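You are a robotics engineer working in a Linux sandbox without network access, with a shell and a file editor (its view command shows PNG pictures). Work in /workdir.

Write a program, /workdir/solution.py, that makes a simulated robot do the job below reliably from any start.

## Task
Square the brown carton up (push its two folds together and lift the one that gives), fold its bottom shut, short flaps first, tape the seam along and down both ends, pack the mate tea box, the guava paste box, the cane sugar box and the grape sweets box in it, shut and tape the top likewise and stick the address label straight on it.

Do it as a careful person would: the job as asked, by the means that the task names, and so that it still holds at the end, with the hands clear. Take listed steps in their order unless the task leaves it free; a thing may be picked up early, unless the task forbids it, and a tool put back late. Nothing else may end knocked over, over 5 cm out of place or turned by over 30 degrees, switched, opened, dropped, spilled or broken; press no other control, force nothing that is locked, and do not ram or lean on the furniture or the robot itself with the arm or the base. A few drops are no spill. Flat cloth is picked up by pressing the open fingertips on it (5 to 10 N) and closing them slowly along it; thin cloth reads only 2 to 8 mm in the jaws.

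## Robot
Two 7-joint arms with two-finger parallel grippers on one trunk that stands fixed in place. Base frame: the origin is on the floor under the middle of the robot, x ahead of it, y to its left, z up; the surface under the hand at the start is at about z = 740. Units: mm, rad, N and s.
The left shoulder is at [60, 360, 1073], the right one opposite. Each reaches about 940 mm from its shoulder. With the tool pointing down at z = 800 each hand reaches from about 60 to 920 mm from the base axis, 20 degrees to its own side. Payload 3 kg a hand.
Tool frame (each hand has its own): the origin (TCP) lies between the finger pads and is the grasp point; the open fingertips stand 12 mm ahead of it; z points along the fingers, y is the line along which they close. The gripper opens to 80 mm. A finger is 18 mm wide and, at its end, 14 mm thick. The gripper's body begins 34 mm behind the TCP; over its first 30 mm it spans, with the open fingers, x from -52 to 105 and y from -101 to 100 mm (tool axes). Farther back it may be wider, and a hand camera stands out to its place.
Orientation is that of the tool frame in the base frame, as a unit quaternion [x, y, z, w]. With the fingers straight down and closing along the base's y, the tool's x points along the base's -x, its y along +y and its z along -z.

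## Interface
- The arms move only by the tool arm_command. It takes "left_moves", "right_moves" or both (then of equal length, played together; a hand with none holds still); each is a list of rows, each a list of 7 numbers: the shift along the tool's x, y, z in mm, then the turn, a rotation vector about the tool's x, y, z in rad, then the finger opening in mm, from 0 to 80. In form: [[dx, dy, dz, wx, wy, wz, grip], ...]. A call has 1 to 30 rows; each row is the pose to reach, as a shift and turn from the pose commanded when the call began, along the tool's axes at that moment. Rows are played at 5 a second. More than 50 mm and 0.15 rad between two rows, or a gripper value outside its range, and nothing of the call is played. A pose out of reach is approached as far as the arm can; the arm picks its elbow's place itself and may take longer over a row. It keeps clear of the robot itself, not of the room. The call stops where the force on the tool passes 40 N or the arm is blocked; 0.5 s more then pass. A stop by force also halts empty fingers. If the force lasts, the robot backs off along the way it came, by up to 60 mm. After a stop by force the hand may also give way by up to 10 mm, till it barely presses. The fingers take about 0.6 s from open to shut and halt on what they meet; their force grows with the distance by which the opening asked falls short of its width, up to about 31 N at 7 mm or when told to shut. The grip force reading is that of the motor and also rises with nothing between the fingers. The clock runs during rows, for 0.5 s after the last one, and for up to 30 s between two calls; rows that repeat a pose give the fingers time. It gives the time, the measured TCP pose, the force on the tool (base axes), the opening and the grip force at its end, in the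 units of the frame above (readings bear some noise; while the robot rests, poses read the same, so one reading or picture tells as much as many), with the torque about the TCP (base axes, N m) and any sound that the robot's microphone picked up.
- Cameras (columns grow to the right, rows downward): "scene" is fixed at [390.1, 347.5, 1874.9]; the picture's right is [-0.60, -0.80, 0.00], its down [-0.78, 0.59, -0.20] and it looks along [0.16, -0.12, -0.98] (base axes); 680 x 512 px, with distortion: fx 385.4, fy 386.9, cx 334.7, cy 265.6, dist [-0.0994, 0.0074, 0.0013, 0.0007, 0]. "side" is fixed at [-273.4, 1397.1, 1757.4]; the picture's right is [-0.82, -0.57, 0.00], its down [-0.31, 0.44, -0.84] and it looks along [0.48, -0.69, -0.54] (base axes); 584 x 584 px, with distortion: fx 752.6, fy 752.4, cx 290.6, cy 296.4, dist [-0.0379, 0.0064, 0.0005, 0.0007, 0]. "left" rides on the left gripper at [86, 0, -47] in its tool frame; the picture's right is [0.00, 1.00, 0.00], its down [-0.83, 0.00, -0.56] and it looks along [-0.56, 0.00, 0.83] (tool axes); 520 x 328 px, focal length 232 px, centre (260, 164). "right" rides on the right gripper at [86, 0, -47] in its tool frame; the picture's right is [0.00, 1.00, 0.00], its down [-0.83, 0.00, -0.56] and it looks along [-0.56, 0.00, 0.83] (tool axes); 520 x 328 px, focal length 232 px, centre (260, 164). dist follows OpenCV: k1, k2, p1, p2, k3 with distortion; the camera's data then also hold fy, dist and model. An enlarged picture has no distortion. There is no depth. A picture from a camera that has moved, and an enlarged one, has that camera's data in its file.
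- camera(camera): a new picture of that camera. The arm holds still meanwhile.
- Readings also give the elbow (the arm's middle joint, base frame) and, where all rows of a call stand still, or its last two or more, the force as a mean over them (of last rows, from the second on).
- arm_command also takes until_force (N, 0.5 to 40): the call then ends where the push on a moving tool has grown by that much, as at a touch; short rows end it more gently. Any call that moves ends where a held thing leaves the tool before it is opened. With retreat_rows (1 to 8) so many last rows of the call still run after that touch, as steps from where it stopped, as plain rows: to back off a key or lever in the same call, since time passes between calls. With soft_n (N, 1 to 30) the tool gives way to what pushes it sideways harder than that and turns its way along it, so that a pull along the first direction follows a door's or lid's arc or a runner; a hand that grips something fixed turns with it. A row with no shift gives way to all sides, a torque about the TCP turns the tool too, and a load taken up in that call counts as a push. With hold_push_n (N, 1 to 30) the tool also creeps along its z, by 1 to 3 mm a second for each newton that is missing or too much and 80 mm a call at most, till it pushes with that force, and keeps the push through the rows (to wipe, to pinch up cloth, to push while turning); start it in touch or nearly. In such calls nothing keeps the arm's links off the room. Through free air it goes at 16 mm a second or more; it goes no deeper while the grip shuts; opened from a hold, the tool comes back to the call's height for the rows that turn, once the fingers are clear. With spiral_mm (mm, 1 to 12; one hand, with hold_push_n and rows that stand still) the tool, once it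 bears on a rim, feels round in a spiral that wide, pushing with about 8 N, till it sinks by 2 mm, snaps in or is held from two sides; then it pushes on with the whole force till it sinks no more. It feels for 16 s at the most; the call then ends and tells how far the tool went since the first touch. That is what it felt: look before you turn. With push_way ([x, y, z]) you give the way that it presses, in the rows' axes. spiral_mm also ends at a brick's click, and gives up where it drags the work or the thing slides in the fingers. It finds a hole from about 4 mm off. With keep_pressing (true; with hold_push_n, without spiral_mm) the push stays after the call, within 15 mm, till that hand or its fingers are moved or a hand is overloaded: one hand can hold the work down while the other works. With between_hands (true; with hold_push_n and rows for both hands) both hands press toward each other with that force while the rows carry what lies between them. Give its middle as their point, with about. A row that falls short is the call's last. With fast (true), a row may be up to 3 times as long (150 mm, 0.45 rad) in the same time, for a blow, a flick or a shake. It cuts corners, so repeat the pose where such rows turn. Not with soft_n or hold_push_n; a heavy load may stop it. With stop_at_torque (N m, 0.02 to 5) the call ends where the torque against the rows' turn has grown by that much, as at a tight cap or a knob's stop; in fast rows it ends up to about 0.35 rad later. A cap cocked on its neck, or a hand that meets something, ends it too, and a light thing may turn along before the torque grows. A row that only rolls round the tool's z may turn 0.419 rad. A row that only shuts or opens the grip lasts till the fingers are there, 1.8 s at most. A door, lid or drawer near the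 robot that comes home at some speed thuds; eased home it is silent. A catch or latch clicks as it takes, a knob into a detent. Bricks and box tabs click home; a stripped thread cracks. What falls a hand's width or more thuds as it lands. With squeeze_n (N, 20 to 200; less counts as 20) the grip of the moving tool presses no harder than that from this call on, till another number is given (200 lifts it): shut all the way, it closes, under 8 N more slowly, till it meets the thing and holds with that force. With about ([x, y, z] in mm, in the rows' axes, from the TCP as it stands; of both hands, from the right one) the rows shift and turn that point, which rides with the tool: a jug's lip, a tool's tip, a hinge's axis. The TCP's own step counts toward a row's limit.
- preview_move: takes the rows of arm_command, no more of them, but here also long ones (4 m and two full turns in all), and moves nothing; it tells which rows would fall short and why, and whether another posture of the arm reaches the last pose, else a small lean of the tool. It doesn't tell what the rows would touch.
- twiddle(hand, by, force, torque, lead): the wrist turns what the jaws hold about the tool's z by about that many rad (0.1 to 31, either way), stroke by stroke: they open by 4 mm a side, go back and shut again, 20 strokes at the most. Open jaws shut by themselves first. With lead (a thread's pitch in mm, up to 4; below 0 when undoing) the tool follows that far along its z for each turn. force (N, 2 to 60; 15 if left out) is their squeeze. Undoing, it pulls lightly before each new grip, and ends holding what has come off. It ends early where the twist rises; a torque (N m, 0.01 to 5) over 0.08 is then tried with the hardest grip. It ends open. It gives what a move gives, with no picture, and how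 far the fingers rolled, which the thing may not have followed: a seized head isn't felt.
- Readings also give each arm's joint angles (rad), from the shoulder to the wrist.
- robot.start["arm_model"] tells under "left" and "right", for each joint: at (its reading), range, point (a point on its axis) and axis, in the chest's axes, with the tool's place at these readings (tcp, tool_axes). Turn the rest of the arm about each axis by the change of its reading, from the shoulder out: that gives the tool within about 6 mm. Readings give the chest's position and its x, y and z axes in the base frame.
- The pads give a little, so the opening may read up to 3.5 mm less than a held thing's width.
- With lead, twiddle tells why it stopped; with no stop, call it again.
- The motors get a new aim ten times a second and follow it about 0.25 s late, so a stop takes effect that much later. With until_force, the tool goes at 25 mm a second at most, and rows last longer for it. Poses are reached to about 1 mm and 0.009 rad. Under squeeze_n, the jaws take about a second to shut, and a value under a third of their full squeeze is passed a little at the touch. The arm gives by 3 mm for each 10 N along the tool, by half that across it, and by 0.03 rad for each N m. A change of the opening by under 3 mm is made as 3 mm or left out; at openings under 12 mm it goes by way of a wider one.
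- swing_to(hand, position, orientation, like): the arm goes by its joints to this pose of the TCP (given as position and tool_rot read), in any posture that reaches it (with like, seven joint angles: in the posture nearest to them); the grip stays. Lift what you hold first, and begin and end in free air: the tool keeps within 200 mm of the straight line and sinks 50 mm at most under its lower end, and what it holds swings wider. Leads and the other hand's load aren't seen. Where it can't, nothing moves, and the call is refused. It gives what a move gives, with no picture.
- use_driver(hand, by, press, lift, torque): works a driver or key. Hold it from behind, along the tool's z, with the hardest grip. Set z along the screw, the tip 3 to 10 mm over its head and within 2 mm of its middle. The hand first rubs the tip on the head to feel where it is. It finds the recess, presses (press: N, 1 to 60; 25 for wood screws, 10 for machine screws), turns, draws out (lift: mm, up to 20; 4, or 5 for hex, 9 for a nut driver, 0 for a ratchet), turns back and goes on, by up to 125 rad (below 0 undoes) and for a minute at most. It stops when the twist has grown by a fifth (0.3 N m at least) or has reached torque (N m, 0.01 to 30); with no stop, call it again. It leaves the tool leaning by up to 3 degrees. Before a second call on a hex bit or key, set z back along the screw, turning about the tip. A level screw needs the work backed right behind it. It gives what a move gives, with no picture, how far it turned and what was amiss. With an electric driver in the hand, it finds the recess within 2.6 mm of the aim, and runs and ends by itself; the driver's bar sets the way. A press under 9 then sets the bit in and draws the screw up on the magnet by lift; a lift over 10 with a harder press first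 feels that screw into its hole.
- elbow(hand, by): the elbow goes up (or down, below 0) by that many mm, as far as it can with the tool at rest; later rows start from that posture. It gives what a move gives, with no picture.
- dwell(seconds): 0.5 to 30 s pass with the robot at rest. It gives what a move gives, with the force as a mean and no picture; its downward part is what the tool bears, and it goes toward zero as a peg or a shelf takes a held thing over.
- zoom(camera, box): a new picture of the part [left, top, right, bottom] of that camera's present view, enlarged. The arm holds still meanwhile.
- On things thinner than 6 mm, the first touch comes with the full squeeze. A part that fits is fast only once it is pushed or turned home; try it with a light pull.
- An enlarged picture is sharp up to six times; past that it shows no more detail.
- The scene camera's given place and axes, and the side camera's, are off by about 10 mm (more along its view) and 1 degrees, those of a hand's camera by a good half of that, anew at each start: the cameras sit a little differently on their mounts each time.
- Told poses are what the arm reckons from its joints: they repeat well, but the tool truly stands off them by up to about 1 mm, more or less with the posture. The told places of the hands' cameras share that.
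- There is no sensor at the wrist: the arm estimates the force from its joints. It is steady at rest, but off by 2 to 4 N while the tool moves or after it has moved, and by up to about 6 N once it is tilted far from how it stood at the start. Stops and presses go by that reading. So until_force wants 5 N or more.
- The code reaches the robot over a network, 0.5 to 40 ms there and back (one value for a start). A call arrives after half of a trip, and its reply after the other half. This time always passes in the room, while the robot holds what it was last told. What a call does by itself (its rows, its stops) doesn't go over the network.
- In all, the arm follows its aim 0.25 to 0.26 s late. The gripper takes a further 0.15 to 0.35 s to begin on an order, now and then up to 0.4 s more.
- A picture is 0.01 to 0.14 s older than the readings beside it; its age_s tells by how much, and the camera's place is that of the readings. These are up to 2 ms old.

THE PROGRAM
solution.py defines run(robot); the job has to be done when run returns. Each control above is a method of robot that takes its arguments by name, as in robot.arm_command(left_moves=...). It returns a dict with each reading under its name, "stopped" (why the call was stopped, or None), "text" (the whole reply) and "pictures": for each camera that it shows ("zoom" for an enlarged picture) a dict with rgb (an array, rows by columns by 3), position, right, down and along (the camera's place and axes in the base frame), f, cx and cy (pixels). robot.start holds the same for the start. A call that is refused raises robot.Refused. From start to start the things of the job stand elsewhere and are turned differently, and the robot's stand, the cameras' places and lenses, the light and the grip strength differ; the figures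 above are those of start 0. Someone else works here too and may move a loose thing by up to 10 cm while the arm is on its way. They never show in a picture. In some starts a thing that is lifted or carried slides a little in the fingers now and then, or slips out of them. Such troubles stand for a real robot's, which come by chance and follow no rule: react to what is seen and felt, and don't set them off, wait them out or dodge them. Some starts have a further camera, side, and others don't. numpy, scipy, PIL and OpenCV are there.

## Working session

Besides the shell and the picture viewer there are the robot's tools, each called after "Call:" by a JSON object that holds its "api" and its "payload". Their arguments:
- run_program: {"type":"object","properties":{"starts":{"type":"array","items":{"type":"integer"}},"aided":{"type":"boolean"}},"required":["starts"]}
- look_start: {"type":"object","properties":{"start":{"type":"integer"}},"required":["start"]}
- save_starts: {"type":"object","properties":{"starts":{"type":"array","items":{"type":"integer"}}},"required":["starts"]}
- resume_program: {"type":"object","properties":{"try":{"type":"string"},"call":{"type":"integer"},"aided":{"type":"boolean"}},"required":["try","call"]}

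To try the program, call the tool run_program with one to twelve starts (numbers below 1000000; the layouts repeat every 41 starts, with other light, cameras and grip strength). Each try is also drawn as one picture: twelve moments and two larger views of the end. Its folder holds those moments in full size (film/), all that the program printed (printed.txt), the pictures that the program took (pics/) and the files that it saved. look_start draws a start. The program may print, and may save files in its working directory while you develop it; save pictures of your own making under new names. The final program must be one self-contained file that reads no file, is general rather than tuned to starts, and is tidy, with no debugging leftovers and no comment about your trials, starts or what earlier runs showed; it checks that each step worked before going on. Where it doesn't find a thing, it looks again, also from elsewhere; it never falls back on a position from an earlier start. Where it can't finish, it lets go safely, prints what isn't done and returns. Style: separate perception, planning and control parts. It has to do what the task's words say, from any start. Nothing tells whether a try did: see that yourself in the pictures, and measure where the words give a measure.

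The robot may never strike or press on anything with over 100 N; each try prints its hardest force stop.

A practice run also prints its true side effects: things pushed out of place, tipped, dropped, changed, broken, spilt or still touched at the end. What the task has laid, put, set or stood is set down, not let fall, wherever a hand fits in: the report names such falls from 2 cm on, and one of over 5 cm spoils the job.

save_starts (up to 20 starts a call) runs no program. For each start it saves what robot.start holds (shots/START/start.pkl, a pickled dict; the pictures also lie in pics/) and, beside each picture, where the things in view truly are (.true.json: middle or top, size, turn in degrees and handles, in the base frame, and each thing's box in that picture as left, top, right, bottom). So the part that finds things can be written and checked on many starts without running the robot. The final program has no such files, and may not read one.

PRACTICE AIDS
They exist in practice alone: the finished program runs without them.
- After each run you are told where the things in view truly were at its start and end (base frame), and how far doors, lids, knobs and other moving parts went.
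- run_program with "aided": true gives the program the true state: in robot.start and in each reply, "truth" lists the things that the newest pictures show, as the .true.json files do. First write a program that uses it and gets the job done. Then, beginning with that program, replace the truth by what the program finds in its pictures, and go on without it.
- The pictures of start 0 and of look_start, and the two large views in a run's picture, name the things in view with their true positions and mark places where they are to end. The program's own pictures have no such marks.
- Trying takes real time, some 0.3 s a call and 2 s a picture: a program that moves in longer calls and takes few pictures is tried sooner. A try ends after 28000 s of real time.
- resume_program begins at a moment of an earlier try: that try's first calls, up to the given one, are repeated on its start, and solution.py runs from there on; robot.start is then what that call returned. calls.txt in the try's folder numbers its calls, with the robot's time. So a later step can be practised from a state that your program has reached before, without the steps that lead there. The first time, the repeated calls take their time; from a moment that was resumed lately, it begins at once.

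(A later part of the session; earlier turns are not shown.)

```bash
cd /workdir; ls; wc -l src/*.py; for s in 1006 1015 1017; do echo "=== $s"; grep -B14 SETBACK runs/092_start$s/log.txt | cut -c1-220; done
```

```text
__pycache__
dev
pics
runs
shots
solution.py
src
start0
    30 src/00_head.py
   107 src/10_geometry.py
   181 src/20_shapes.py
   269 src/30_perception.py
   204 src/32_finders.py
   173 src/40_planning.py
   484 src/42_moves.py
   152 src/50_control.py
   110 src/52_mover.py
   719 src/60_job.py
  2429 total
=== 1006
   locate other [574.7 313.1   2.5] score 0.62 sup 0.59 grape sweets box err[-0.3  0.1] 0.5
   locate other [556.6 332.8 126.2] score 0.51 sup 0.36 grape sweets box err[-18.4  19.8] 34.2
   find_box -> (array([574.6, 311.4, 756. ]), array([0., 0., 1.]))
#346 532s take_box/travel L[580 311 924] F[ 0.  -1.8 -4.4] w80 q[ 0.2  0.1 -0.1  2.6 -0.4  0.  -2.7] | C[651 -37 802] y-96 t90 w90 bb=90 bt=-54 fb=90 ft=-53 lb=90 rb=90 
#347 534s take_box/travel L[580 311 823] F[ 0.5 -2.6 -0.2] w80 q[ 0.5  0.4 -0.5  2.5 -0.6 -0.3 -2.4] | C[651 -37 802] y-96 t90 w90 bb=90 bt=-54 fb=90 ft=-53 lb=90 rb=90 
#348 cam left
   locate other [573.4 312.6   1.7] score 0.00 sup 0.51 grape sweets box err[-1.6 -0.4] -0.3
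#349 536s pack/take_box L[580 311 769] F[ 0.2 -3.1 -0.6] w80 | C[651 -37 802] y-96 t90 w90 bb=90 bt=-54 fb=90 ft=-53 lb=90 rb=90 
#350 538s grip_gently/grip L[580 311 769] F[ 0.2 -3.1 -0.8] w53 | C[651 -37 802] y-96 t90 w90 bb=90 bt=-54 fb=90 ft=-53 lb=90 rb=90  f0.0
#351 540s grip_gently/grip L[580 311 769] F[-0.5 -2.6  1.3] w49 | C[651 -37 802] y-96 t90 w90 bb=90 bt=-54 fb=90 ft=-53 lb=90 rb=90  f5.7
#352 541s pack/take_box L[579 310 814] F[ 3.  -3.7 -1.6] w49 | C[651 -37 802] y-96 t90 w90 bb=90 bt=-54 fb=90 ft=-53 lb=90 rb=90 
#354 545s put_in/bring L[633 210 993] F[ 2.  -2.1 -2.3] w49 q[ 0.2  0.2  0.1  2.1 -0.1  0.8 -1.5] | C[651 -37 802] y-96 t90 w90 bb=90 bt=-54 fb=90 ft=-53 lb=90 rb=90 
   MOVED grape sweets box [632.0, 200.0, 983.0] [648.0, 147.0, 756.0] -124.0
#355 546s put_in/bring L[634 171 994] F[2.1 0.8 1.1] w47 q[ 0.3  0.2  0.   2.  -0.1  0.9 -1.1] | C[651 -37 802] y-96 t90 w90 bb=90 bt=-54 fb=90 ft=-53 lb=90 rb=90 stopped in row 4 (left hand): the held thing left the too
   SETBACK stopped in row 4 (left hand): the held thing left the tool; the commanded pose is now the measured one
--
#523 815s peel_label/travel R[ 524 -512  968] F[ 2.8 -1.   0. ] w30 q[ 0.9  0.1 -1.1  2.3  2.7 -0.2 -1. ] | C[653 -39 802] y-96 t90 w90 bb=90 bt=90 fb=90 ft=90 lb=90 lt=93 rb=90 rt=91 
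#524 816s peel_label/travel R[ 524 -511  868] F[ 3.2 -3.3 -0.8] w30 q[ 0.7  0.4 -0.9  2.4  2.6  0.2 -0.7] | C[653 -39 802] y-96 t90 w90 bb=90 bt=90 fb=90 ft=90 lb=90 lt=93 rb=90 rt=91 
#525 cam right
   locate white [ 600.9 -543.6  -21.5] score 0.00 sup 0.82 address label err[-0.1 -1.6] 0.5
#526 817s label/peel_label R[ 544 -519  840] F[ 1.  -2.3  1.5] w30 | C[653 -39 802] y-96 t90 w90 bb=90 bt=90 fb=90 ft=90 lb=90 lt=93 rb=90 rt=91 
#527 820s label/peel_label R[ 564 -527  844] F[ 2.2 -1.1 -0.3] w30 | C[653 -39 802] y-96 t90 w90 bb=90 bt=90 fb=90 ft=90 lb=90 lt=93 rb=90 rt=91 
#528 822s peel_label/grip R[ 564 -527  844] F[ 0.6 -1.2 -0.4] w0 | C[653 -39 802] y-96 t90 w90 bb=90 bt=90 fb=90 ft=90 lb=90 lt=93 rb=90 rt=91 
#529 827s label/peel_label R[ 554 -523  977] F[ 3.1 -1.8 -0.5] w0 | C[653 -39 802] y-96 t90 w90 bb=90 bt=90 fb=90 ft=90 lb=90 lt=93 rb=90 rt=91 
#530 cam right
   locate white [ 624.1 -550.5  -20.9] score 0.00 sup 0.19 label feeder err[-0.9  1.5] 1.1
#531 831s travel/rise R[ 554 -524 1159] F[ 2.8 -0.7 -0.5] w0 | C[653 -39 802] y-96 t90 w90 bb=90 bt=90 fb=90 ft=90 lb=90 lt=93 rb=90 rt=91 
   sync right [-1.1 -0.1 -8. ] 3.4
#532 835s swing/swing swing_to R[ 534 -149 1153] F[ 0.1 -1.2  0.3] w0 q[ 1.9 -0.7 -1.3  1.9  2.9 -0.6 -2.4] | C[653 -39 802] y-96 t90 w90 bb=90 bt=90 fb=90 ft=90 lb=90 lt=93 rb=90 rt=91 
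#533 836s lay_label/travel R[ 534 -149 1153] F[ 0.2 -1.2  0.3] w0 q[ 1.9 -0.7 -1.3  1.9  2.9 -0.6 -2.4] | C[653 -39 802] y-96 t90 w90 bb=90 bt=90 fb=90 ft=90 lb=90 lt=93 rb=90 rt=91 
   SETBACK the right hand fell short of its aim
=== 1015
   locate other [874.4 428.  135.8] score 0.51 sup 0.97 grape sweets box err[-2.6  2. ] 0.8
   locate other [870.2 444.  135.8] score 0.73 sup 0.44 grape sweets box err[-6.8 18. ] 0.8
   locate other [831.4 473.4  57.9] score 0.63 sup 0.29 grape sweets box err[-45.6  47.4] 12.9
   find_box -> (array([874.4, 428. , 756. ]), array([0., 0., 1.]))
   sync left [-1.9  1.1 -1.1] 0.5
#330 524s swing/swing swing_to L[ 849  422 1130] F[-1.4 -0.9 -0.4] w79 q[ 0.2  0.8 -0.7  1.   0.9  1.3  1.9] | C[709  27 802] y-90 t90 w89 bb=90 bt=-54 fb=90 ft=-52 lb=90 rb=90 
#331 525s take_box/travel L[ 849  421 1130] F[-1.2 -0.8 -0.9] w79 q[ 0.2  0.8 -0.7  1.   0.9  1.3  1.9] | C[709  27 802] y-90 t90 w89 bb=90 bt=-54 fb=90 ft=-52 lb=90 rb=90 
#332 527s take_box/travel L[879 424 823] F[-1.  -0.1 -3.4] w79 q[ 0.2  1.2 -0.5  1.   1.1  0.9  1.7] | C[709  27 802] y-90 t90 w89 bb=90 bt=-54 fb=90 ft=-52 lb=90 rb=90 
#333 cam left
   locate other [875.9 425.8 135.7] score 0.00 sup 0.94 grape sweets box err[-1.1 -0.2] 0.7
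#334 530s pack/take_box L[879 423 770] F[-0.5 -0.3 -1. ] w79 | C[709  27 802] y-90 t90 w89 bb=90 bt=-54 fb=90 ft=-52 lb=90 rb=90 
#335 532s grip_gently/grip L[879 423 770] F[-0.4  0.  -1.1] w54 | C[709  27 802] y-90 t90 w89 bb=90 bt=-54 fb=90 ft=-52 lb=90 rb=90  f0.1
#336 533s grip_gently/grip L[879 423 769] F[-0.6  0.1 -1.2] w49 | C[709  27 802] y-90 t90 w89 bb=90 bt=-54 fb=90 ft=-52 lb=90 rb=90  f8.2
#337 535s pack/take_box L[879 424 814] F[ 0.  0. -1.] w46 | C[709  27 802] y-90 t90 w89 bb=90 bt=-54 fb=90 ft=-52 lb=90 rb=90 stopped in row 4 (left hand): the held thing left the tool; the commanded pose is now the meas
   SETBACK stopped in row 4 (left hand): the held thing left the tool; the commanded pose is now the measured one
--
#438 694s catches/roll R[ 633 -211  988] F[ 1.1 -7.  -3.4] w23 | C[711  27 802] y-90 t90 w89 bb=90 bt=90 fb=90 ft=90 lb=90 lt=92 rb=90 rt=93  GUN droop -1 dx 2 dz -0 f32 heard: rip
#439 696s catches/roll R[ 634 -221  990] F[ 0.3  0.  -2.6] w22 | C[711  27 802] y-90 t90 w89 bb=90 bt=90 fb=90 ft=90 lb=90 lt=92 rb=90 rt=93  GUN droop -1 dx 3 dz 0 f32
#440 701s lay_tape/roll R[ 632 -128 1054] F[-0.7 -0.5 -3.4] w22 | C[711  27 802] y-90 t90 w89 bb=90 bt=90 fb=90 ft=90 lb=90 lt=92 rb=90 rt=93  GUN droop -1 dx 4 dz -1 f32
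#441 703s lay_tape/roll R[ 633 -113 1055] F[-0.1 -3.5 16.5] w22 | C[711  27 802] y-90 t90 w89 bb=90 bt=91 fb=90 ft=90 lb=90 lt=94 rb=90 rt=95  GUN droop -1 dx 3 dz -1 f32 heard: rip
#442 705s lay_tape/roll R[ 632  -66 1051] F[-0.6 -5.1 13. ] w22 | C[711  27 802] y-90 t90 w89 bb=90 bt=91 fb=90 ft=91 lb=90 lt=95 rb=90 rt=96  GUN droop -1 dx 4 dz -0 f32 heard: rip
#443 707s lay_tape/release_carton L[633  90 941] F[ 0.  -0.2 -0.5] w73 | C[711  27 802] y-90 t90 w89 bb=90 bt=91 fb=90 ft=91 lb=90 lt=95 rb=90 rt=96  GUN droop -2 dx 4 dz -0 f32
#444 709s travel/rise L[ 632   90 1138] F[-0.3 -0.4 -0.9] w73 | C[711  27 802] y-90 t90 w89 bb=90 bt=91 fb=90 ft=91 lb=90 lt=95 rb=90 rt=96  GUN droop -2 dx 4 dz -0 f32
#446 712s park/travel L[ 440  570 1138] F[ 1.8 -0.7 -0.2] w73 q[-0.7 -0.4  0.2  2.3  0.1  1.2 -2.1] | C[711  27 802] y-90 t90 w89 bb=90 bt=91 fb=90 ft=91 lb=90 lt=95 rb=90 rt=96  GUN droop -2 dx 3 dz -0 f32
#447 715s lay_tape/roll R[ 630   14 1058] F[ 0.  -1.3  9.9] w22 | C[711  27 802] y-90 t90 w89 bb=90 bt=91 fb=90 ft=91 lb=90 lt=95 rb=90 rt=96  GUN droop -2 dx 4 dz -0 f32 heard: rip, rip
#448 718s lay_tape/roll R[ 629   80 1059] F[-1.2 -2.6 12.6] w22 | C[711  27 802] y-90 t90 w89 bb=90 bt=91 fb=90 ft=91 lb=90 lt=95 rb=90 rt=96  GUN droop -1 dx 4 dz -0 f32 heard: rip
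#449 720s lay_tape/roll R[ 627  154 1056] F[ 0.8 -2.5 10.7] w22 | C[711  27 802] y-90 t90 w89 bb=90 bt=91 fb=90 ft=91 lb=90 lt=95 rb=90 rt=96  GUN droop -2 dx 3 dz -0 f32 right hand out of reach, approached as far as the
#450 722s withdraw_gun/release_carton L[ 440  569 1208] F[ 1.7  0.4 -2.3] w73 | C[711  27 802] y-90 t90 w89 bb=90 bt=91 fb=90 ft=91 lb=90 lt=95 rb=90 rt=96  GUN droop -2 dx 3 dz -0 f32
#452 723s park/travel L[ 440  570 1138] F[ 0.4 -0.5  0.1] w73 q[-0.7 -0.4  0.2  2.3  0.1  1.2 -2.1] | C[711  27 802] y-90 t90 w89 bb=90 bt=91 fb=90 ft=91 lb=90 lt=95 rb=90 rt=96  GUN droop -2 dx 4 dz -0 f32
#453 724s on_setback/withdraw_gun R[ 628  155 1056] F[-0.1 -1.9  9.5] w22 | C[711  27 802] y-90 t90 w89 bb=90 bt=91 fb=90 ft=91 lb=90 lt=95 rb=90 rt=96  GUN droop -2 dx 4 dz -1 f32 right hand out of reach, approached as 
   SETBACK the right hand fell short of its aim
=== 1017
   seat [0. 0. 0.] 1.9
#159 255s put_gun_back/bring R[ 586 -238 1082] F[ 0.   0.4 -3.6] w22 q[ 0.3  0.1  0.2  2.  -0.8  1.4 -0.4] | C[501  30 876] y-91 t90 w87 bb=53 fb=53 lb=91 rb=92  GUN droop -2 dx 0 dz 25 f43
#160 260s put_gun_back/bring R[ 510 -244  906] F[ 0.4 -2.3 -2.6] w22 q[0.1 0.3 0.1 2.1 0.  1.3 0.1] | C[501  30 876] y-91 t90 w87 bb=53 fb=53 lb=91 rb=92  GUN droop -1 dx 1 dz 25 f43
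#161 264s tape/put_gun_back R[ 559 -240  808] F[-0.7 -0.9 -2.8] w22 | C[501  30 876] y-91 t90 w87 bb=53 fb=53 lb=91 rb=92  GUN droop -6 dx 0 dz 26 f43
#162 265s tape/put_gun_back R[ 568 -239  797] F[-1.   0.9 -2.2] w22 | C[501  30 876] y-91 t90 w87 bb=53 fb=53 lb=91 rb=92 stopped in row 7 (right hand): the force on the tool changed by as much as was asked; the commande
#163 267s put_gun_back/grip R[ 568 -239  795] F[ 0.1 -0.3  0.1] w50 | C[501  30 876] y-91 t90 w87 bb=53 fb=53 lb=91 rb=92 
#164 268s tape/put_gun_back R[ 573 -234  845] F[-0.8 -3.4  0.4] w50 | C[501  30 876] y-91 t90 w87 bb=53 fb=53 lb=91 rb=92 
#165 271s travel/rise L[ 439  570 1212] F[ 1.6  0.7 -0.5] w72 R[ 573 -229 1134] F[ 0.  -1.4  0.8] w50 | C[501  30 876] y-91 t90 w87 bb=53 fb=53 lb=91 rb=92 
   sync right [-1.3  4.4 -1.1] 0.6
#168 274s look_from/travel L[ 556  220 1130] F[ 0.8 -0.1 -0.6] w80 q[-0.8 -0.2  1.   2.1  0.1  1.2 -1.4] R[ 558 -159 1130] F[ 1.1 -1.  -0.3] w80 q[ 0.3 -0.1  0.1  2.  -0.1  1.3 -1.2] | C[501  30 876] y-91 t90 w87 bb=53 f
#169 cam left
#170 cam right
   carton [577.   25.7  -0.8] skew -3.1 [87.1 54.8 90.5 90. ] sup 0.88 moved [-1.3 -4.7 -0.1] err[-0.6  0.8  0.5] 0.2 | C[501  30 876] y-91 t90 w87 bb=53 fb=53 lb=91 rb=92
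   is_taped -> False
   SETBACK the tape does not run along the seam and down both ends
```

```bash
cd /workdir; cat src/60_job.py
```

```text
# ======================================================================== the job

def expect(condition, otherwise):
    if not condition:
        raise Setback(otherwise)


def together(stages):
    """Turn a list of poses for both hands into a path for each hand."""
    return {hand: [stage[hand] for stage in stages] for hand in stages[0]}


def both(opening):
    return dict.fromkeys(HANDS, opening)


@contextmanager
def on_setback(undo, *arguments):
    """Undo a piece of work that fails, before the failure is passed on."""
    try:
        yield
    except Setback:
        with suppress(Setback):
            undo(*arguments)
        raise


class Lookout:
    """Takes the hands' cameras to where they see things, and keeps what is known about them."""

    def __init__(self, arms, mover, room):
        self.arms, self.mover, self.room = arms, mover, room
        self.lenses = {hand: Lens() for hand in HANDS}
        self.carton = None
        self.views = []          # those in which the carton was last found
        self.doubts = {}

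    def finder(self, name):
        if name in BOXES:
            return partial(find_box, name=name, gun=self.room.things['gun'])
        return find_gun if name == 'gun' else find_label

    def look(self, *hands):
        return [View(*self.arms.picture(hand), self.arms.width(hand), self.lenses[hand]) for hand in hands]

    def look_from(self, poses):
        self.mover.travel({hand: [pose] for hand, pose in poses.items()}, dict.fromkeys(poses, 80))
        return self.look(*poses)

    def seek(self, what, finder, place, hands=HANDS):
        """Look at a place until a finder finds its thing, from other sides if need be; returns it and the views."""
        views = []
        for dx, dy, dz in ((0, 0, 0), (60, -90, 30), (-60, 90, 60)):
            x, y = np.clip(place[0] + dx, 520, 720), np.clip(place[1] + dy, -420, 420)
            views += self.look_from({hand: watching(hand, x, y, self.mover.height + dz) for hand in hands})
            found = finder(views)
            if found is not None:
                return found, views
        raise Setback(f'the {what} is not to be seen')

    def survey(self):
        self.mover.rise(*HANDS)
        views = []
        for poses in zip(*map(survey_poses, HANDS)):
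            self.arms.move(dict(zip(HANDS, poses)), 240, 41, both(80), settle=1)
            views += self.look(*HANDS)
        for lens in self.lenses.values():
            learn_colour_cast([view for view in views if view.lens is lens])
        expect(learn_mounts(views, list(self.lenses.values())) > 60, 'the views share too little to check the cameras')
        self.carton = find_flat_carton(views) or self.seek('carton', find_flat_carton, (620, 0))[0]
        for name in ('gun', 'label', *BOXES):
            pose, hand = self.finder(name)(views), 'left' if name in BOXES else 'right'
            if pose is None:
                pose, _ = self.seek(name, self.finder(name), (640, 280 * SIDE[hand]), [hand])
            self.room.things[name] = pose
        self.room.top, self.room.relief = map_table(views, self.room.shapes() + self.carton.shape(), Room.CELL)

    def see_carton(self, *guesses, hands=HANDS):
        """Find the carton in one of some states; by default in the one in which it was last seen."""
        guesses = guesses or (self.carton,)
        self.mover.height = max(Mover.CRUISE, *(outline(guess.shape(), 2)[:, 2].max() + 165 for guess in guesses))
        finder = lambda views: find_carton(views, *guesses)
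        self.carton, self.views = self.seek('carton', finder, guesses[0].frame[:2, 3], hands)
        return self.carton

    def see_thing(self, name, hand):
        """Find a loose thing; one that lies far from where it was is looked at again from there."""
        for _ in range(2):
            last = self.room.things[name]
            place = outline(placed(last, own_shape(name)), 2).mean(0)[:2] - (20, 90 * SIDE[hand])
            self.room.things[name], _ = self.seek(name, self.finder(name), place, [hand])
            if apart(last, self.room.things[name])[0] < 50:
                break
        return self.room.things[name]

    def see_inside(self):
        x, y = self.carton.frame[:2, 3]
        view, _ = self.look_from({'left': peering_pose(self.carton, self.mover.height),
                                  'right': watching('right', x, y - 170, self.mover.height)})
        view.adapt(inside_points(self.carton))
        return [view]

    def confirm_carton(self, *hands, tolerance=7):
        carton, found = fit_carton(self.look(*hands), self.carton, (8, 5, 3))
        self._confirm('carton', self.carton.frame, carton.frame, found, tolerance)

    def confirm_thing(self, name, hand, colour, shape):
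        self._confirm(name, self.room.things[name], *self._glance(name, hand, colour, shape), 7)

    def still_there(self, name, hand, colour, shape):
        pose, found = self._glance(name, hand, colour, shape)
        return found.support > 0.4 and apart(pose, self.room.things[name])[0] < 15

    def _glance(self, name, hand, colour, shape):
        expected = self.room.things[name]
        return locate(self.look(hand), colour, shape, expected[2, 3], place_of(expected), (20, 14, 8, 5, 3, 3))

    def _confirm(self, name, expected, seen, found, tolerance):
        """Object to a thing that a last close look misses, unless a second search has found it there again."""
        doubted = self.doubts.pop(name, None)
        if found.support > 0.4 and apart(seen, expected)[0] < tolerance:
            return
        if doubted is None or apart(doubted, expected)[0] > 4:
            self.doubts[name] = expected
            raise Setback(f'the {name} seems to have been moved')


class Job:
    """The steps of the job. Each can be tried again after a setback, and checks what it has done."""

    def __init__(self, robot):
        self.arms, self.room = Arms(robot), Room()
        self.mover = Mover(self.arms, self.room)
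        self.eyes = Lookout(self.arms, self.mover, self.room)
        self.spot = None                 # where the carton stands for the work
        self.outcomes = []               # the states in which the present step may leave the carton
        self.hold = None                 # where and how high the left hand last pressed on the carton
        self.gun_home = None             # while the gun is out: where it belongs
        self.gun_pitch = None            # and how steeply it was lifted
        self.box_home = None             # while a box is in the hand: its name and where it was grasped
        self.failed_grasps = []          # on boxes, for the arm or the fingers meeting something
        self.lifted = set()              # the boxes that have been in the hand
        self.balked = set()              # and those that have been taken out again for not going down
        self.first_end = -1              # the end of the carton at which the first box lies
        self.stack = CARTON_FLOOR        # the height of what lies in the carton's middle
        self.label_side = None           # while the label is in the hand: the side of that hand's camera

    @property
    def carton(self):
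        return self.eyes.carton

    def steps(self):
        def closing(end):
            return [(f'shutting the {end}', self.shut), (f'taping the {end}', self.tape),
                    ('putting the tape gun back', self.tidy_gun)]

        return [('finding the things', self.survey), ('squaring the carton', self.square),
                ('standing the carton on its top', self.stand_up), *closing('bottom'),
                ('laying the carton down', self.tip_over), ('standing the carton on its bottom', self.stand_up),
                ('opening the top', self.spread),
                *[(f'packing the {name}', partial(self.pack, name)) for name in BOXES],
                *closing('top'), ('sticking the label on', self.label)]

    def attempt(self, name, step):
        """Try a step till it works; returns whether it has."""
        self.outcomes = []
        for tries in range(8):
            try:
                if tries:
                    self.take_stock()
                step()
                return True
            except Setback as setback:
                print(f'{name}: {setback}')
                self.stand_back()
        return False

    def stand_back(self):
        for hand in ['left'] if self.holds_gun() else HANDS:
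            with suppress(Setback):
                self.arms.work({hand: raised(self.arms.aim[hand], 40)})
                self.mover.rise(hand)

    def free_hands(self):
        return ['left'] if self.label_side else HANDS

    def empty_hands(self):
        self.put_gun_back()
        self.put_box_back()

    def take_stock(self):
        self.empty_hands()
        if self.carton is not None:
            self.eyes.see_carton(self.carton, *self.outcomes, hands=self.free_hands())

    def survey(self):
        self.eyes.survey()
        self.spot = plan_spot(self.room, self.mover.models)

    # ---- the carton

    def square(self):
        if self.carton.skew > -25:
            return
        plan = plan_squaring(self.eyes.see_carton(), self.room)
        if plan.clearance(self.room) < 0 and self.carton.skew == FLAT:
            self.drag(plan_drag(self.carton, self.room))
            plan = plan_squaring(self.carton, self.room)
        self.mover.travel({hand: plan.path(hand) for hand in HANDS}, both(plan.OPENING))
        self.eyes.confirm_carton(*HANDS)
        self.outcomes = [plan.result(skew) for skew in (-10, -30, -50, -70)]
        with on_setback(self.mover.part):
            self.push_folds(plan)
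        expect(self.eyes.see_carton(*self.outcomes, self.carton).skew > -25, 'the carton has not stayed open')

    def push_folds(self, plan):
        arms = self.arms
        arms.move(plan.hover(5), speed=60)
        arms.work(plan.hover(0), speed=6, settle=1)
        rest = arms.force(plan.leading) - arms.force(plan.trailing)

        def correction(wanted):
            line = unit(arms.aim[plan.leading][:3, 3] - arms.aim[plan.trailing][:3, 3])
            return 0.45 * (wanted - (arms.force(plan.leading) - arms.force(plan.trailing) - rest) @ line / 2)

        press = 0.0
        while self.carton.skew == FLAT and correction(31) > 0.7:
            press += min(correction(31), 5.5)
            expect(press < 24, 'the fingers have missed the folds')
            arms.work(plan.poses(*plan.beginning, press), speed=8, settle=1)
        for *stage, push in plan.stages:
            press += np.clip(correction(push), -6, 2) if push else 0
            arms.work(plan.poses(*stage, press), settle=1)
        arms.wait(5)
        arms.work(together([plan.poses(*stage, press) for stage in plan.RETURN] + plan.leaving(press)))

    def drag(self, shift):
        """Slide the flat carton under the fingertips of one hand."""
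        arms, hand = self.arms, 'left' if self.carton.frame[1, 3] > 0 else 'right'
        over = fingertips(pointing_down(90 * SIDE[hand]), (*self.carton.frame[:2, 3], TABLE + 16))
        self.mover.travel({hand: [raised(over, 40), shifted(over, shift)]}, {hand: 80})
        self.eyes.confirm_carton(hand)
        arms.move({hand: over})
        arms.work({hand: at_height(over, TABLE + TIP + 2 * BOARD - 3.5)}, speed=15, settle=1)
        arms.work({hand: shifted(arms.aim[hand], shift)})
        arms.work({hand: raised(arms.aim[hand], 30)})
        self.eyes.see_carton(self.carton.moved(*shift))

    def stands_at_spot(self):
        distance, angle = apart(self.carton.ground, planar(*self.spot))
        return self.carton.standing and distance < 30 and angle < 8

    def stand_up(self):
        if self.stands_at_spot():
            return
        arms = self.arms
        plan = plan_stand_up(self.carton, self.spot, self.room, self.mover.models)
        hand, ready = plan.hand, backed(plan.grasp, 55)

        def let_go():
            arms.grip({hand: 30}, settle=2)
            arms.work({hand: backed(arms.aim[hand], 50)}, speed=80)

        self.mover.park(HANDS[hand == 'left'])
        self.mover.travel({hand: [ready, plan.grasp] + plan.path}, {hand: 50})
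        self.eyes.confirm_carton(*HANDS, tolerance=12)
        self.outcomes = [plan.goal]
        with on_setback(let_go):
            arms.move({hand: plan.grasp}, speed=50, settle=1)
            arms.grip({hand: 0}, squeeze_n=200)
            with on_setback(lambda: arms.width(hand) > 1 and self.mover.retreat(hand, [plan.grasp] + plan.path)):
                arms.work({hand: plan.path[:-1]}, speed=90, spin=25)
                arms.work({hand: plan.path[-1]}, speed=25, settle=1)
        let_go()
        self.eyes.see_carton(*self.outcomes, self.carton)
        expect(self.stands_at_spot(), 'the carton is not standing in its place')

    def straighten(self):
        """Slide the standing carton back to its spot, if it has been pushed away from there."""
        distance, angle = apart(self.carton.ground, planar(*self.spot))
        if distance > 45 or angle > 10:
            self.slide_to(self.spot)

    def slide_to(self, place):
        """The hands end square to the end walls, which a skewed carton has at an angle."""
        goal = self.carton.moved(*(place - place_of(self.carton.ground)))
        self.carry_between_hands(sliding_hands, [self.carton.frame, goal.frame @ planar(0, 0, goal.skew)], goal)

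    def shut(self):
        self.straighten()
        self.fold_short_flaps()
        self.fold_long_flaps()

    def fold_short_flaps(self):
        arms, carton = self.arms, self.carton
        first = min(*carton.flaps[2:], 0)
        folding = [short_flap_poses(carton, angle) for angle in (first, *range(15, 151, 15))]
        ready = short_flap_poses(carton, first, 25)
        self.mover.travel(together([ready] + folding[::3]), both(0))
        self.eyes.confirm_carton(*HANDS)
        self.outcomes = [replace(carton, skew=0.0, flaps=(*carton.flaps[:2], 88, 88))]
        arms.move(short_flap_poses(carton, first, 4), speed=60)
        arms.work(together(folding), speed=32)
        arms.wait(10)
        arms.work(together(folding[:5:-1] + [short_flap_poses(carton, 78, 25)]), speed=45)
        self.eyes.see_carton(*self.outcomes)

    def fold_long_flaps(self):
        arms, carton = self.arms, self.carton
        first = min(*carton.flaps[:2], 0) - 1
        angles = [first, *(angle for angle in (-40, -25, -10) if angle > first), 10, 20, 30, 50, 70, 88]
        folding = [long_flap_poses(carton, angle) for angle in angles]
        self.mover.travel(together([long_flap_poses(carton, first, 10)] + folding[::2]), both(80))
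        self.eyes.confirm_carton(*HANDS)
        self.outcomes = [replace(carton, flaps=(angle, angle, 90, 90)) for angle in (first / 2, 0)]
        expect(not arms.move(together(folding), until_force=20, speed=35), 'the long flaps jam on the short ones')
        arms.wait(4)
        arms.work(together([long_flap_poses(carton, 60, 4), long_flap_poses(carton, 30, 8)]), speed=60)
< truncated lines 319-420 >
... self.gun_angle('pitch', lambda pitch: lifting_path(gun, pitch)[1:])
        arms.work({'right': lifting_path(gun, self.gun_pitch)}, speed=50, spin=15, settle=1)
        expect(self.holds_gun(), 'the tape gun is not in the hand')

    def gun_angle(self, kind, path_for):
        """The most suitable angle of the gun for which there is room and reach."""
        angles = gun_angles(kind, self.arms.strength('right'))
        for angle in angles[:-1]:
            points = hand_points(path_for(angle), GUN_HANDLE_WIDTH)
            if (min(self.room.clearance(points, ['gun']), points[:, 2].min() - TABLE) > 5
                    and self.arms.can_follow({'right': path_for(angle)})):
                return angle
        return angles[-1]

    def put_gun_back(self):
        if not self.holds_gun():
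            return
        arms, seat, gun = self.arms, self.gun_seat(), self.gun_home
        if seat[0, 3] > 0:
            gun, path = plan_gun_rest(gun, seat, self.room, self.carton, self.mover.models['right'])
        else:
            grasp = gun_grasp(gun, self.room, self.carton.shape())
            path = lowering_path(grasp, lifting_path(gun, self.gun_pitch, 5), seat)
        self.mover.bring('right', 'gun', inverse(GUN_GRIP @ seat), path, self.carton.shape())
        arms.work({'right': path[1:-1]}, speed=50, spin=15)
        arms.move({'right': raised(path[-1], -1)}, speed=20, spin=10, until_force=12)
        arms.grip({'right': 50}, settle=2)
        self.room.things['gun'] = gun
        arms.work({'right': backed(arms.aim['right'], 50)}, speed=80)

    def withdraw_gun(self):
        self.release_carton()
        if self.holds_gun():
            tool = self.arms.aim['right']
            outward = unit((carry(tool @ inverse(GUN_GRIP), GUN_ROLLER) - self.carton.frame[:3, 3]) * (0, 1, 1))
            self.arms.work({'right': [shifted(tool, 20 * outward), shifted(tool, 20 * outward + 60 * Z)]})

    def lay_tape(self):
        """One strip: up the right end, along the seam and down the left end."""
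        arms, carton, end = self.arms, self.carton, HALF_LONG
        lift = 0.0

        def checked_seat():
            found = self.gun_seat()
            expect(max(apart(found, np.eye(4))) < 8, 'the tape gun has shifted in the fingers')
            return found

        def poses(*stations):
            return [raised(taping_pose(carton, *station), lift) @ seat for station in stations]

        def roll(*stations, speed=30):
            arms.move({'right': poses(*stations)}, speed=speed, spin=30, settle=1)
            expect(arms.width('right') < GUN_HANDLE_WIDTH + 4.5, 'the tape gun has twisted in the fingers')

        def catches(slant, depth):
            arms.sounds.clear()
            roll((-end - 20, -45, slant), speed=50)
            checked_seat()
            roll((-end - 2 + depth, -45, slant), speed=15)
            roll((-end - 1 + depth, -35, slant), (-end + 1 + depth, -9, slant))
            roll((-end - 13, -7, slant))
            return any('rip' in sound for sound in arms.sounds)

        self.keep_hold()
        self.mover.height = carton.crease + 275
        self.mover.bring('right', 'gun', inverse(GUN_GRIP), taping_course(carton), carton.shape())
        seat = checked_seat()
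        slant = self.gun_angle('right end', lambda s: poses((-end - 20, -45, s), (-end, -45, s), (-end, -7, s)))
        expect(catches(slant, 0) or catches(slant, 5), 'the tape does not catch on the carton')
        self.keep_hold()
        roll((-end - 12, 11, slant / 2 + 9), (-end - 4, 17, 15), (-end + 8, 17, 5))
        free = arms.force('right')[2]
        roll((-end + 8, 8, 0), speed=15)
        lift = np.clip((arms.force('right')[2] - free - 16) / 3, -6, 8)
        roll((-end + 70, 8, 5))
        self.release_carton()
        for along, slant in ((5, -5), (55, -10), (end - 9, -20)):
            roll((along, 8, slant), speed=35)
        roll((end - 6, 11, -45), (end - 4, 14, -60), (end + 10, 14, -68), (end + 16, 6, -75))
        lift = 0.0
        slant = self.gun_angle('left end', lambda s: poses((end + 17, -14, s), (end + 18, -48, s)))
        roll((end + 17, -14, slant))
        self.hold_carton(0, 0)
        checked_seat()
        roll((end + 2, -14, slant), speed=15)
        roll((end + 2, -48, slant))
        roll((end + 18, -48, slant + 3))
        self.release_carton()
        roll((end + 30, -30, -60), (end + 30, 60, -50), (0, 70, -20), speed=80)

    # ---- the boxes

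    def pack(self, name):
        """The first box goes to one end of the carton, the others are stacked in its middle."""
        first = name == next(iter(BOXES))
        self.straighten()
        fallen_in = name in self.lifted and shows_inside(self.eyes.see_inside(), name, self.carton)
        if not fallen_in:
            self.put_in(name, self.take_box(name), first)
        for _ in range(3):
            self.eyes.see_carton()
            views = self.eyes.see_inside()
            expect(shows_inside(views, name, self.carton), f'the {name} is not in the carton')
            box = find_box_inside(views, name, self.carton, self.stack) if first or fallen_in else None
            if box is None or not self.rearrange(name, box, first):
                break
        del self.room.things[name]
        if not first and (box is None or abs(box[1, 3]) < 45):
            self.stack += BOXES[name][1][2]

    def roll_for(self, first):
        """A box on the carton's floor is put down by a hand that is rolled toward the first box's end, or from it."""
        return self.first_end * (25 if first else -7 if self.stack == CARTON_FLOOR else 0)

    def way_to_box(self, name):
        """A box that has fallen on its side, or lies where the hand has no room, is pushed first."""
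        arms, room, arm = self.arms, self.room, self.mover.models['left']
        for _ in range(4):
            box = self.eyes.see_thing(name, 'left')
            path = lies_flat(box) and plan_box_pick(name, box, room, self.carton, arm, self.failed_grasps)
            if path:
                return path
            path = plan_box_push(name, room, self.carton, arm)
            self.mover.travel({'left': path}, {'left': 0}, self.carton.shape())
            expect(not arms.move({'left': path[1]}, until_force=8), f'the {name} is not where it was seen')
            arms.work({'left': path[2]}, speed=10, settle=1)
            arms.work({'left': path[3:]})
        raise Setback(f'there is no room to grasp the {name}')

    def take_box(self, name):
        arms, size = self.arms, BOXES[name][1]
        path = self.way_to_box(name)
        grasp = path[1]
        self.mover.travel({'left': path}, {'left': 80}, self.carton.shape())
        self.eyes.confirm_thing(name, 'left', 'other', [block(size)])
        with on_setback(self.failed_grasps.append, grasp):
            expect(not arms.move({'left': grasp}, settle=1, until_force=15), f'the fingers do not get round the {name}')
        arms.grip_gently('left', size[1])
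        with on_setback(arms.grip, {'left': 80}):
            expect(arms.holds('left', size[1]), f'the fingers have missed the {name}')
        self.lifted.add(name)
        self.box_home = name, grasp
        arms.work({'left': raised(grasp, 45)}, speed=60)
        expect(arms.holds('left', size[1]), f'the {name} has not come up with the hand')
        return grasp

    def put_in(self, name, grasp, first):
        arms, size = self.arms, BOXES[name][1]
        in_hand = box_in_hand(self.room.things[name], grasp)
        path = packing_path(self.carton, name, in_hand, self.roll_for(first), self.stack)
        self.mover.bring('left', name, in_hand, path, self.carton.shape())
        with on_setback(self.mover.retreat, 'left', path):
            if self.reach_down(path) and name not in self.balked:
                self.balked.add(name)
                raise Setback(f'the {name} meets something on its way down')
            top = carry(arms.pose('left') @ in_hand, corners(size))[:, 2].max()
            expect(top < self.carton.crease - 5, f'the {name} does not go down into the carton')
            expect(arms.holds('left', size[1]), f'the {name} has left the hand')
        self.let_box_go(name, first)

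    def let_box_go(self, name, first):
        arms = self.arms
        arms.grip({'left': BOXES[name][1][1] + 6})
        arms.work({'left': raised(arms.aim['left'], 40)})
        arms.resume_aim('left')
        if first:
            self.nudge(self.first_end)
        self.leave_carton()

    def put_box_back(self):
        name, grasp = self.box_home or (None, None)
        if name and self.arms.holds('left', BOXES[name][1][1]):
            self.mover.travel({'left': [raised(grasp, 25)]})
            self.arms.move({'left': raised(grasp, -1)}, until_force=8)
            self.arms.grip({'left': 80})

    def reach_down(self, path):
        """Go down into the carton till something is touched; returns whether that was before the last stretch."""
        self.arms.move({'left': path[1]})
        self.arms.raise_elbow('left')       # which keeps the wrist off the short flap
        early = self.arms.move({'left': path[2:4]}, speed=25, spin=18, until_force=8)
        if not early:
            self.arms.move({'left': path[4]}, speed=10, until_force=6)
        return early

    def leave_carton(self):
        self.arms.work({'left': inside_pose(self.carton, 0, max(self.carton.crease, self.arms.aim['left'][2, 3]))})

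    def nudge(self, end):
        """Slide a box on the carton's floor from beside the middle to the end."""
        arms, path = self.arms, nudging_path(self.carton, end)
        arms.work({'left': path[0]}, spin=25)
        arms.work({'left': path[1]}, opening={'left': 0}, settle=4)
        if not arms.move({'left': path[2:]}, speed=15, spin=15, until_force=10):
            for opening in (25, 45, 60, 70, 40):
                arms.grip({'left': opening}, settle=0)

    def rearrange(self, name, box, first):
        """Shift a box, given in the carton's frame, to where the short flaps pass it; False if it stays."""
        arms, size, y = self.arms, BOXES[name][1], box[1, 3]
        alone = self.stack == CARTON_FLOOR and (first or y * self.first_end < 0)
        if first and abs(y) > 28:
            self.first_end = int(np.sign(y))
        centred = np.abs(carry(box, corners(size))[:, 1]).max() < 39
        aside, askew = alone and abs(y) > 28, abs(wrap(yaw_of(box), 180)) > 30
        if abs(y) > (66 if alone else 45) or centred and not first or askew and not aside:
            return False
        path = reaching_path(self.carton, np.clip(y, -20, 20), box[2, 3] + size[2] / 2 - 5)
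        self.mover.travel({'left': path}, {'left': 76}, self.carton.shape())
        with on_setback(self.mover.retreat, 'left', path):
            if aside:
                arms.move({'left': path[1]})
                self.nudge(int(np.sign(y)))
            elif not self.reach_down(path):
                arms.grip_gently('left', size[1])
                in_hand = box_in_hand(self.carton.ground @ box, arms.aim['left'])
                path = packing_path(self.carton, name, in_hand, self.roll_for(first), self.stack)
                arms.work({'left': [raised(arms.aim['left'], 12), raised(path[-1], 12)]}, speed=20, spin=12)
                arms.move({'left': path[-1]}, speed=10, until_force=6)
                self.let_box_go(name, first)
        self.leave_carton()
        return True

    # ---- the label

    def label(self):
        if find_label_on(self.eyes.views, self.carton) is None:
            if self.label_side is None:
                self.peel_label()
            self.lay_label()
        self.press_label()
        askew = abs(wrap(yaw_of(self.see_label()) - yaw_of(self.carton.ground), 90))
        if askew > 8:
            print(f'The label is stuck on {askew:.0f} degrees askew.')

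    def see_label(self):
        self.eyes.see_carton(hands=self.free_hands())
        label = find_label_on(self.eyes.views, self.carton)
        expect(label is not None, 'the label is not on the carton')
        self.label_side = None
        return label

    def peel_label(self):
        arms, label = self.arms, self.eyes.see_thing('label', 'right')
        side, path = plan_peeling(label, self.carton, self.room, self.mover.models['right'])
        self.mover.park('left')
        self.mover.travel({'right': path}, {'right': LABEL_OPENING})
        self.eyes.confirm_thing('label', 'right', 'white', [block(LABEL)])
        with on_setback(self.mover.retreat, 'right', path[:4]):
            arms.move({'right': path[1]})
            arms.work({'right': path[2:4]}, speed=25, settle=1)
        arms.grip({'right': 0}, settle=4)
        with suppress(Setback):
            arms.work({'right': path[4:6]}, speed=35)
        expect(not self.eyes.still_there('label', 'right', 'white', [block(LABEL)]), 'the label is still on its feeder')
        self.label_side = side

    def lay_label(self):
        """The glue clings to the lower finger, so the left hand pins the label down while the right one lets go."""
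        arms, path = self.arms, laying_path(self.carton, self.label_side)
        pinning = [holding_pose(self.carton, along, 38, height)
                   for along, height in ((90, 60), (90, 14), (40, 14), (40, -3))]
        self.mover.travel({'right': path}, {'right': 0})
        self.mover.travel({'left': pinning}, {'left': HOLDING_OPENING})
        with on_setback(self.mover.retreat, 'right', path[:3]):
            arms.move({'right': path[1:3]}, speed=100, settle=5)
        with suppress(Setback):
            arms.work({'right': path[3:]}, speed=25, settle=1)
        with suppress(Setback):
            arms.work({'left': pinning[1:3]})
            arms.work({'left': pinning[3]}, speed=15, settle=1)
        arms.grip({'right': 20})
        arms.work({'right': shifted(arms.aim['right'], self.carton.ground[:3, :3] @ (0, -45, 0))}, speed=25)
        arms.work({'right': raised(arms.aim['right'], 50)}, speed=60)
        self.release_carton()
        self.mover.park('right')

    def press_label(self):
        label = self.see_label()
        presses = [fingertips(turn(Z, yaw_of(self.carton.ground)) @ pointing_down(-90), point)
                   for point in carry(label, grid((-38, 0, 38), [0], [0]))]
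        self.mover.park('left')
        self.mover.travel({'right': [raised(presses[0], 30)]}, {'right': 20})
        for press in presses:
            self.arms.work({'right': [raised(press, 15), raised(press, -3), raised(press, 15)]}, speed=25)


def run(robot):
    job = Job(robot)
    steps = job.steps()
    for index, (name, step) in enumerate(steps):
        if not job.attempt(name, step):
            with suppress(Setback):
                job.empty_hands()
                job.stand_back()
            print('Not done:', ', '.join(name for name, _ in steps[index:]))
            return
    with suppress(Setback):
        job.mover.park(*HANDS)
    print('Done.')
```

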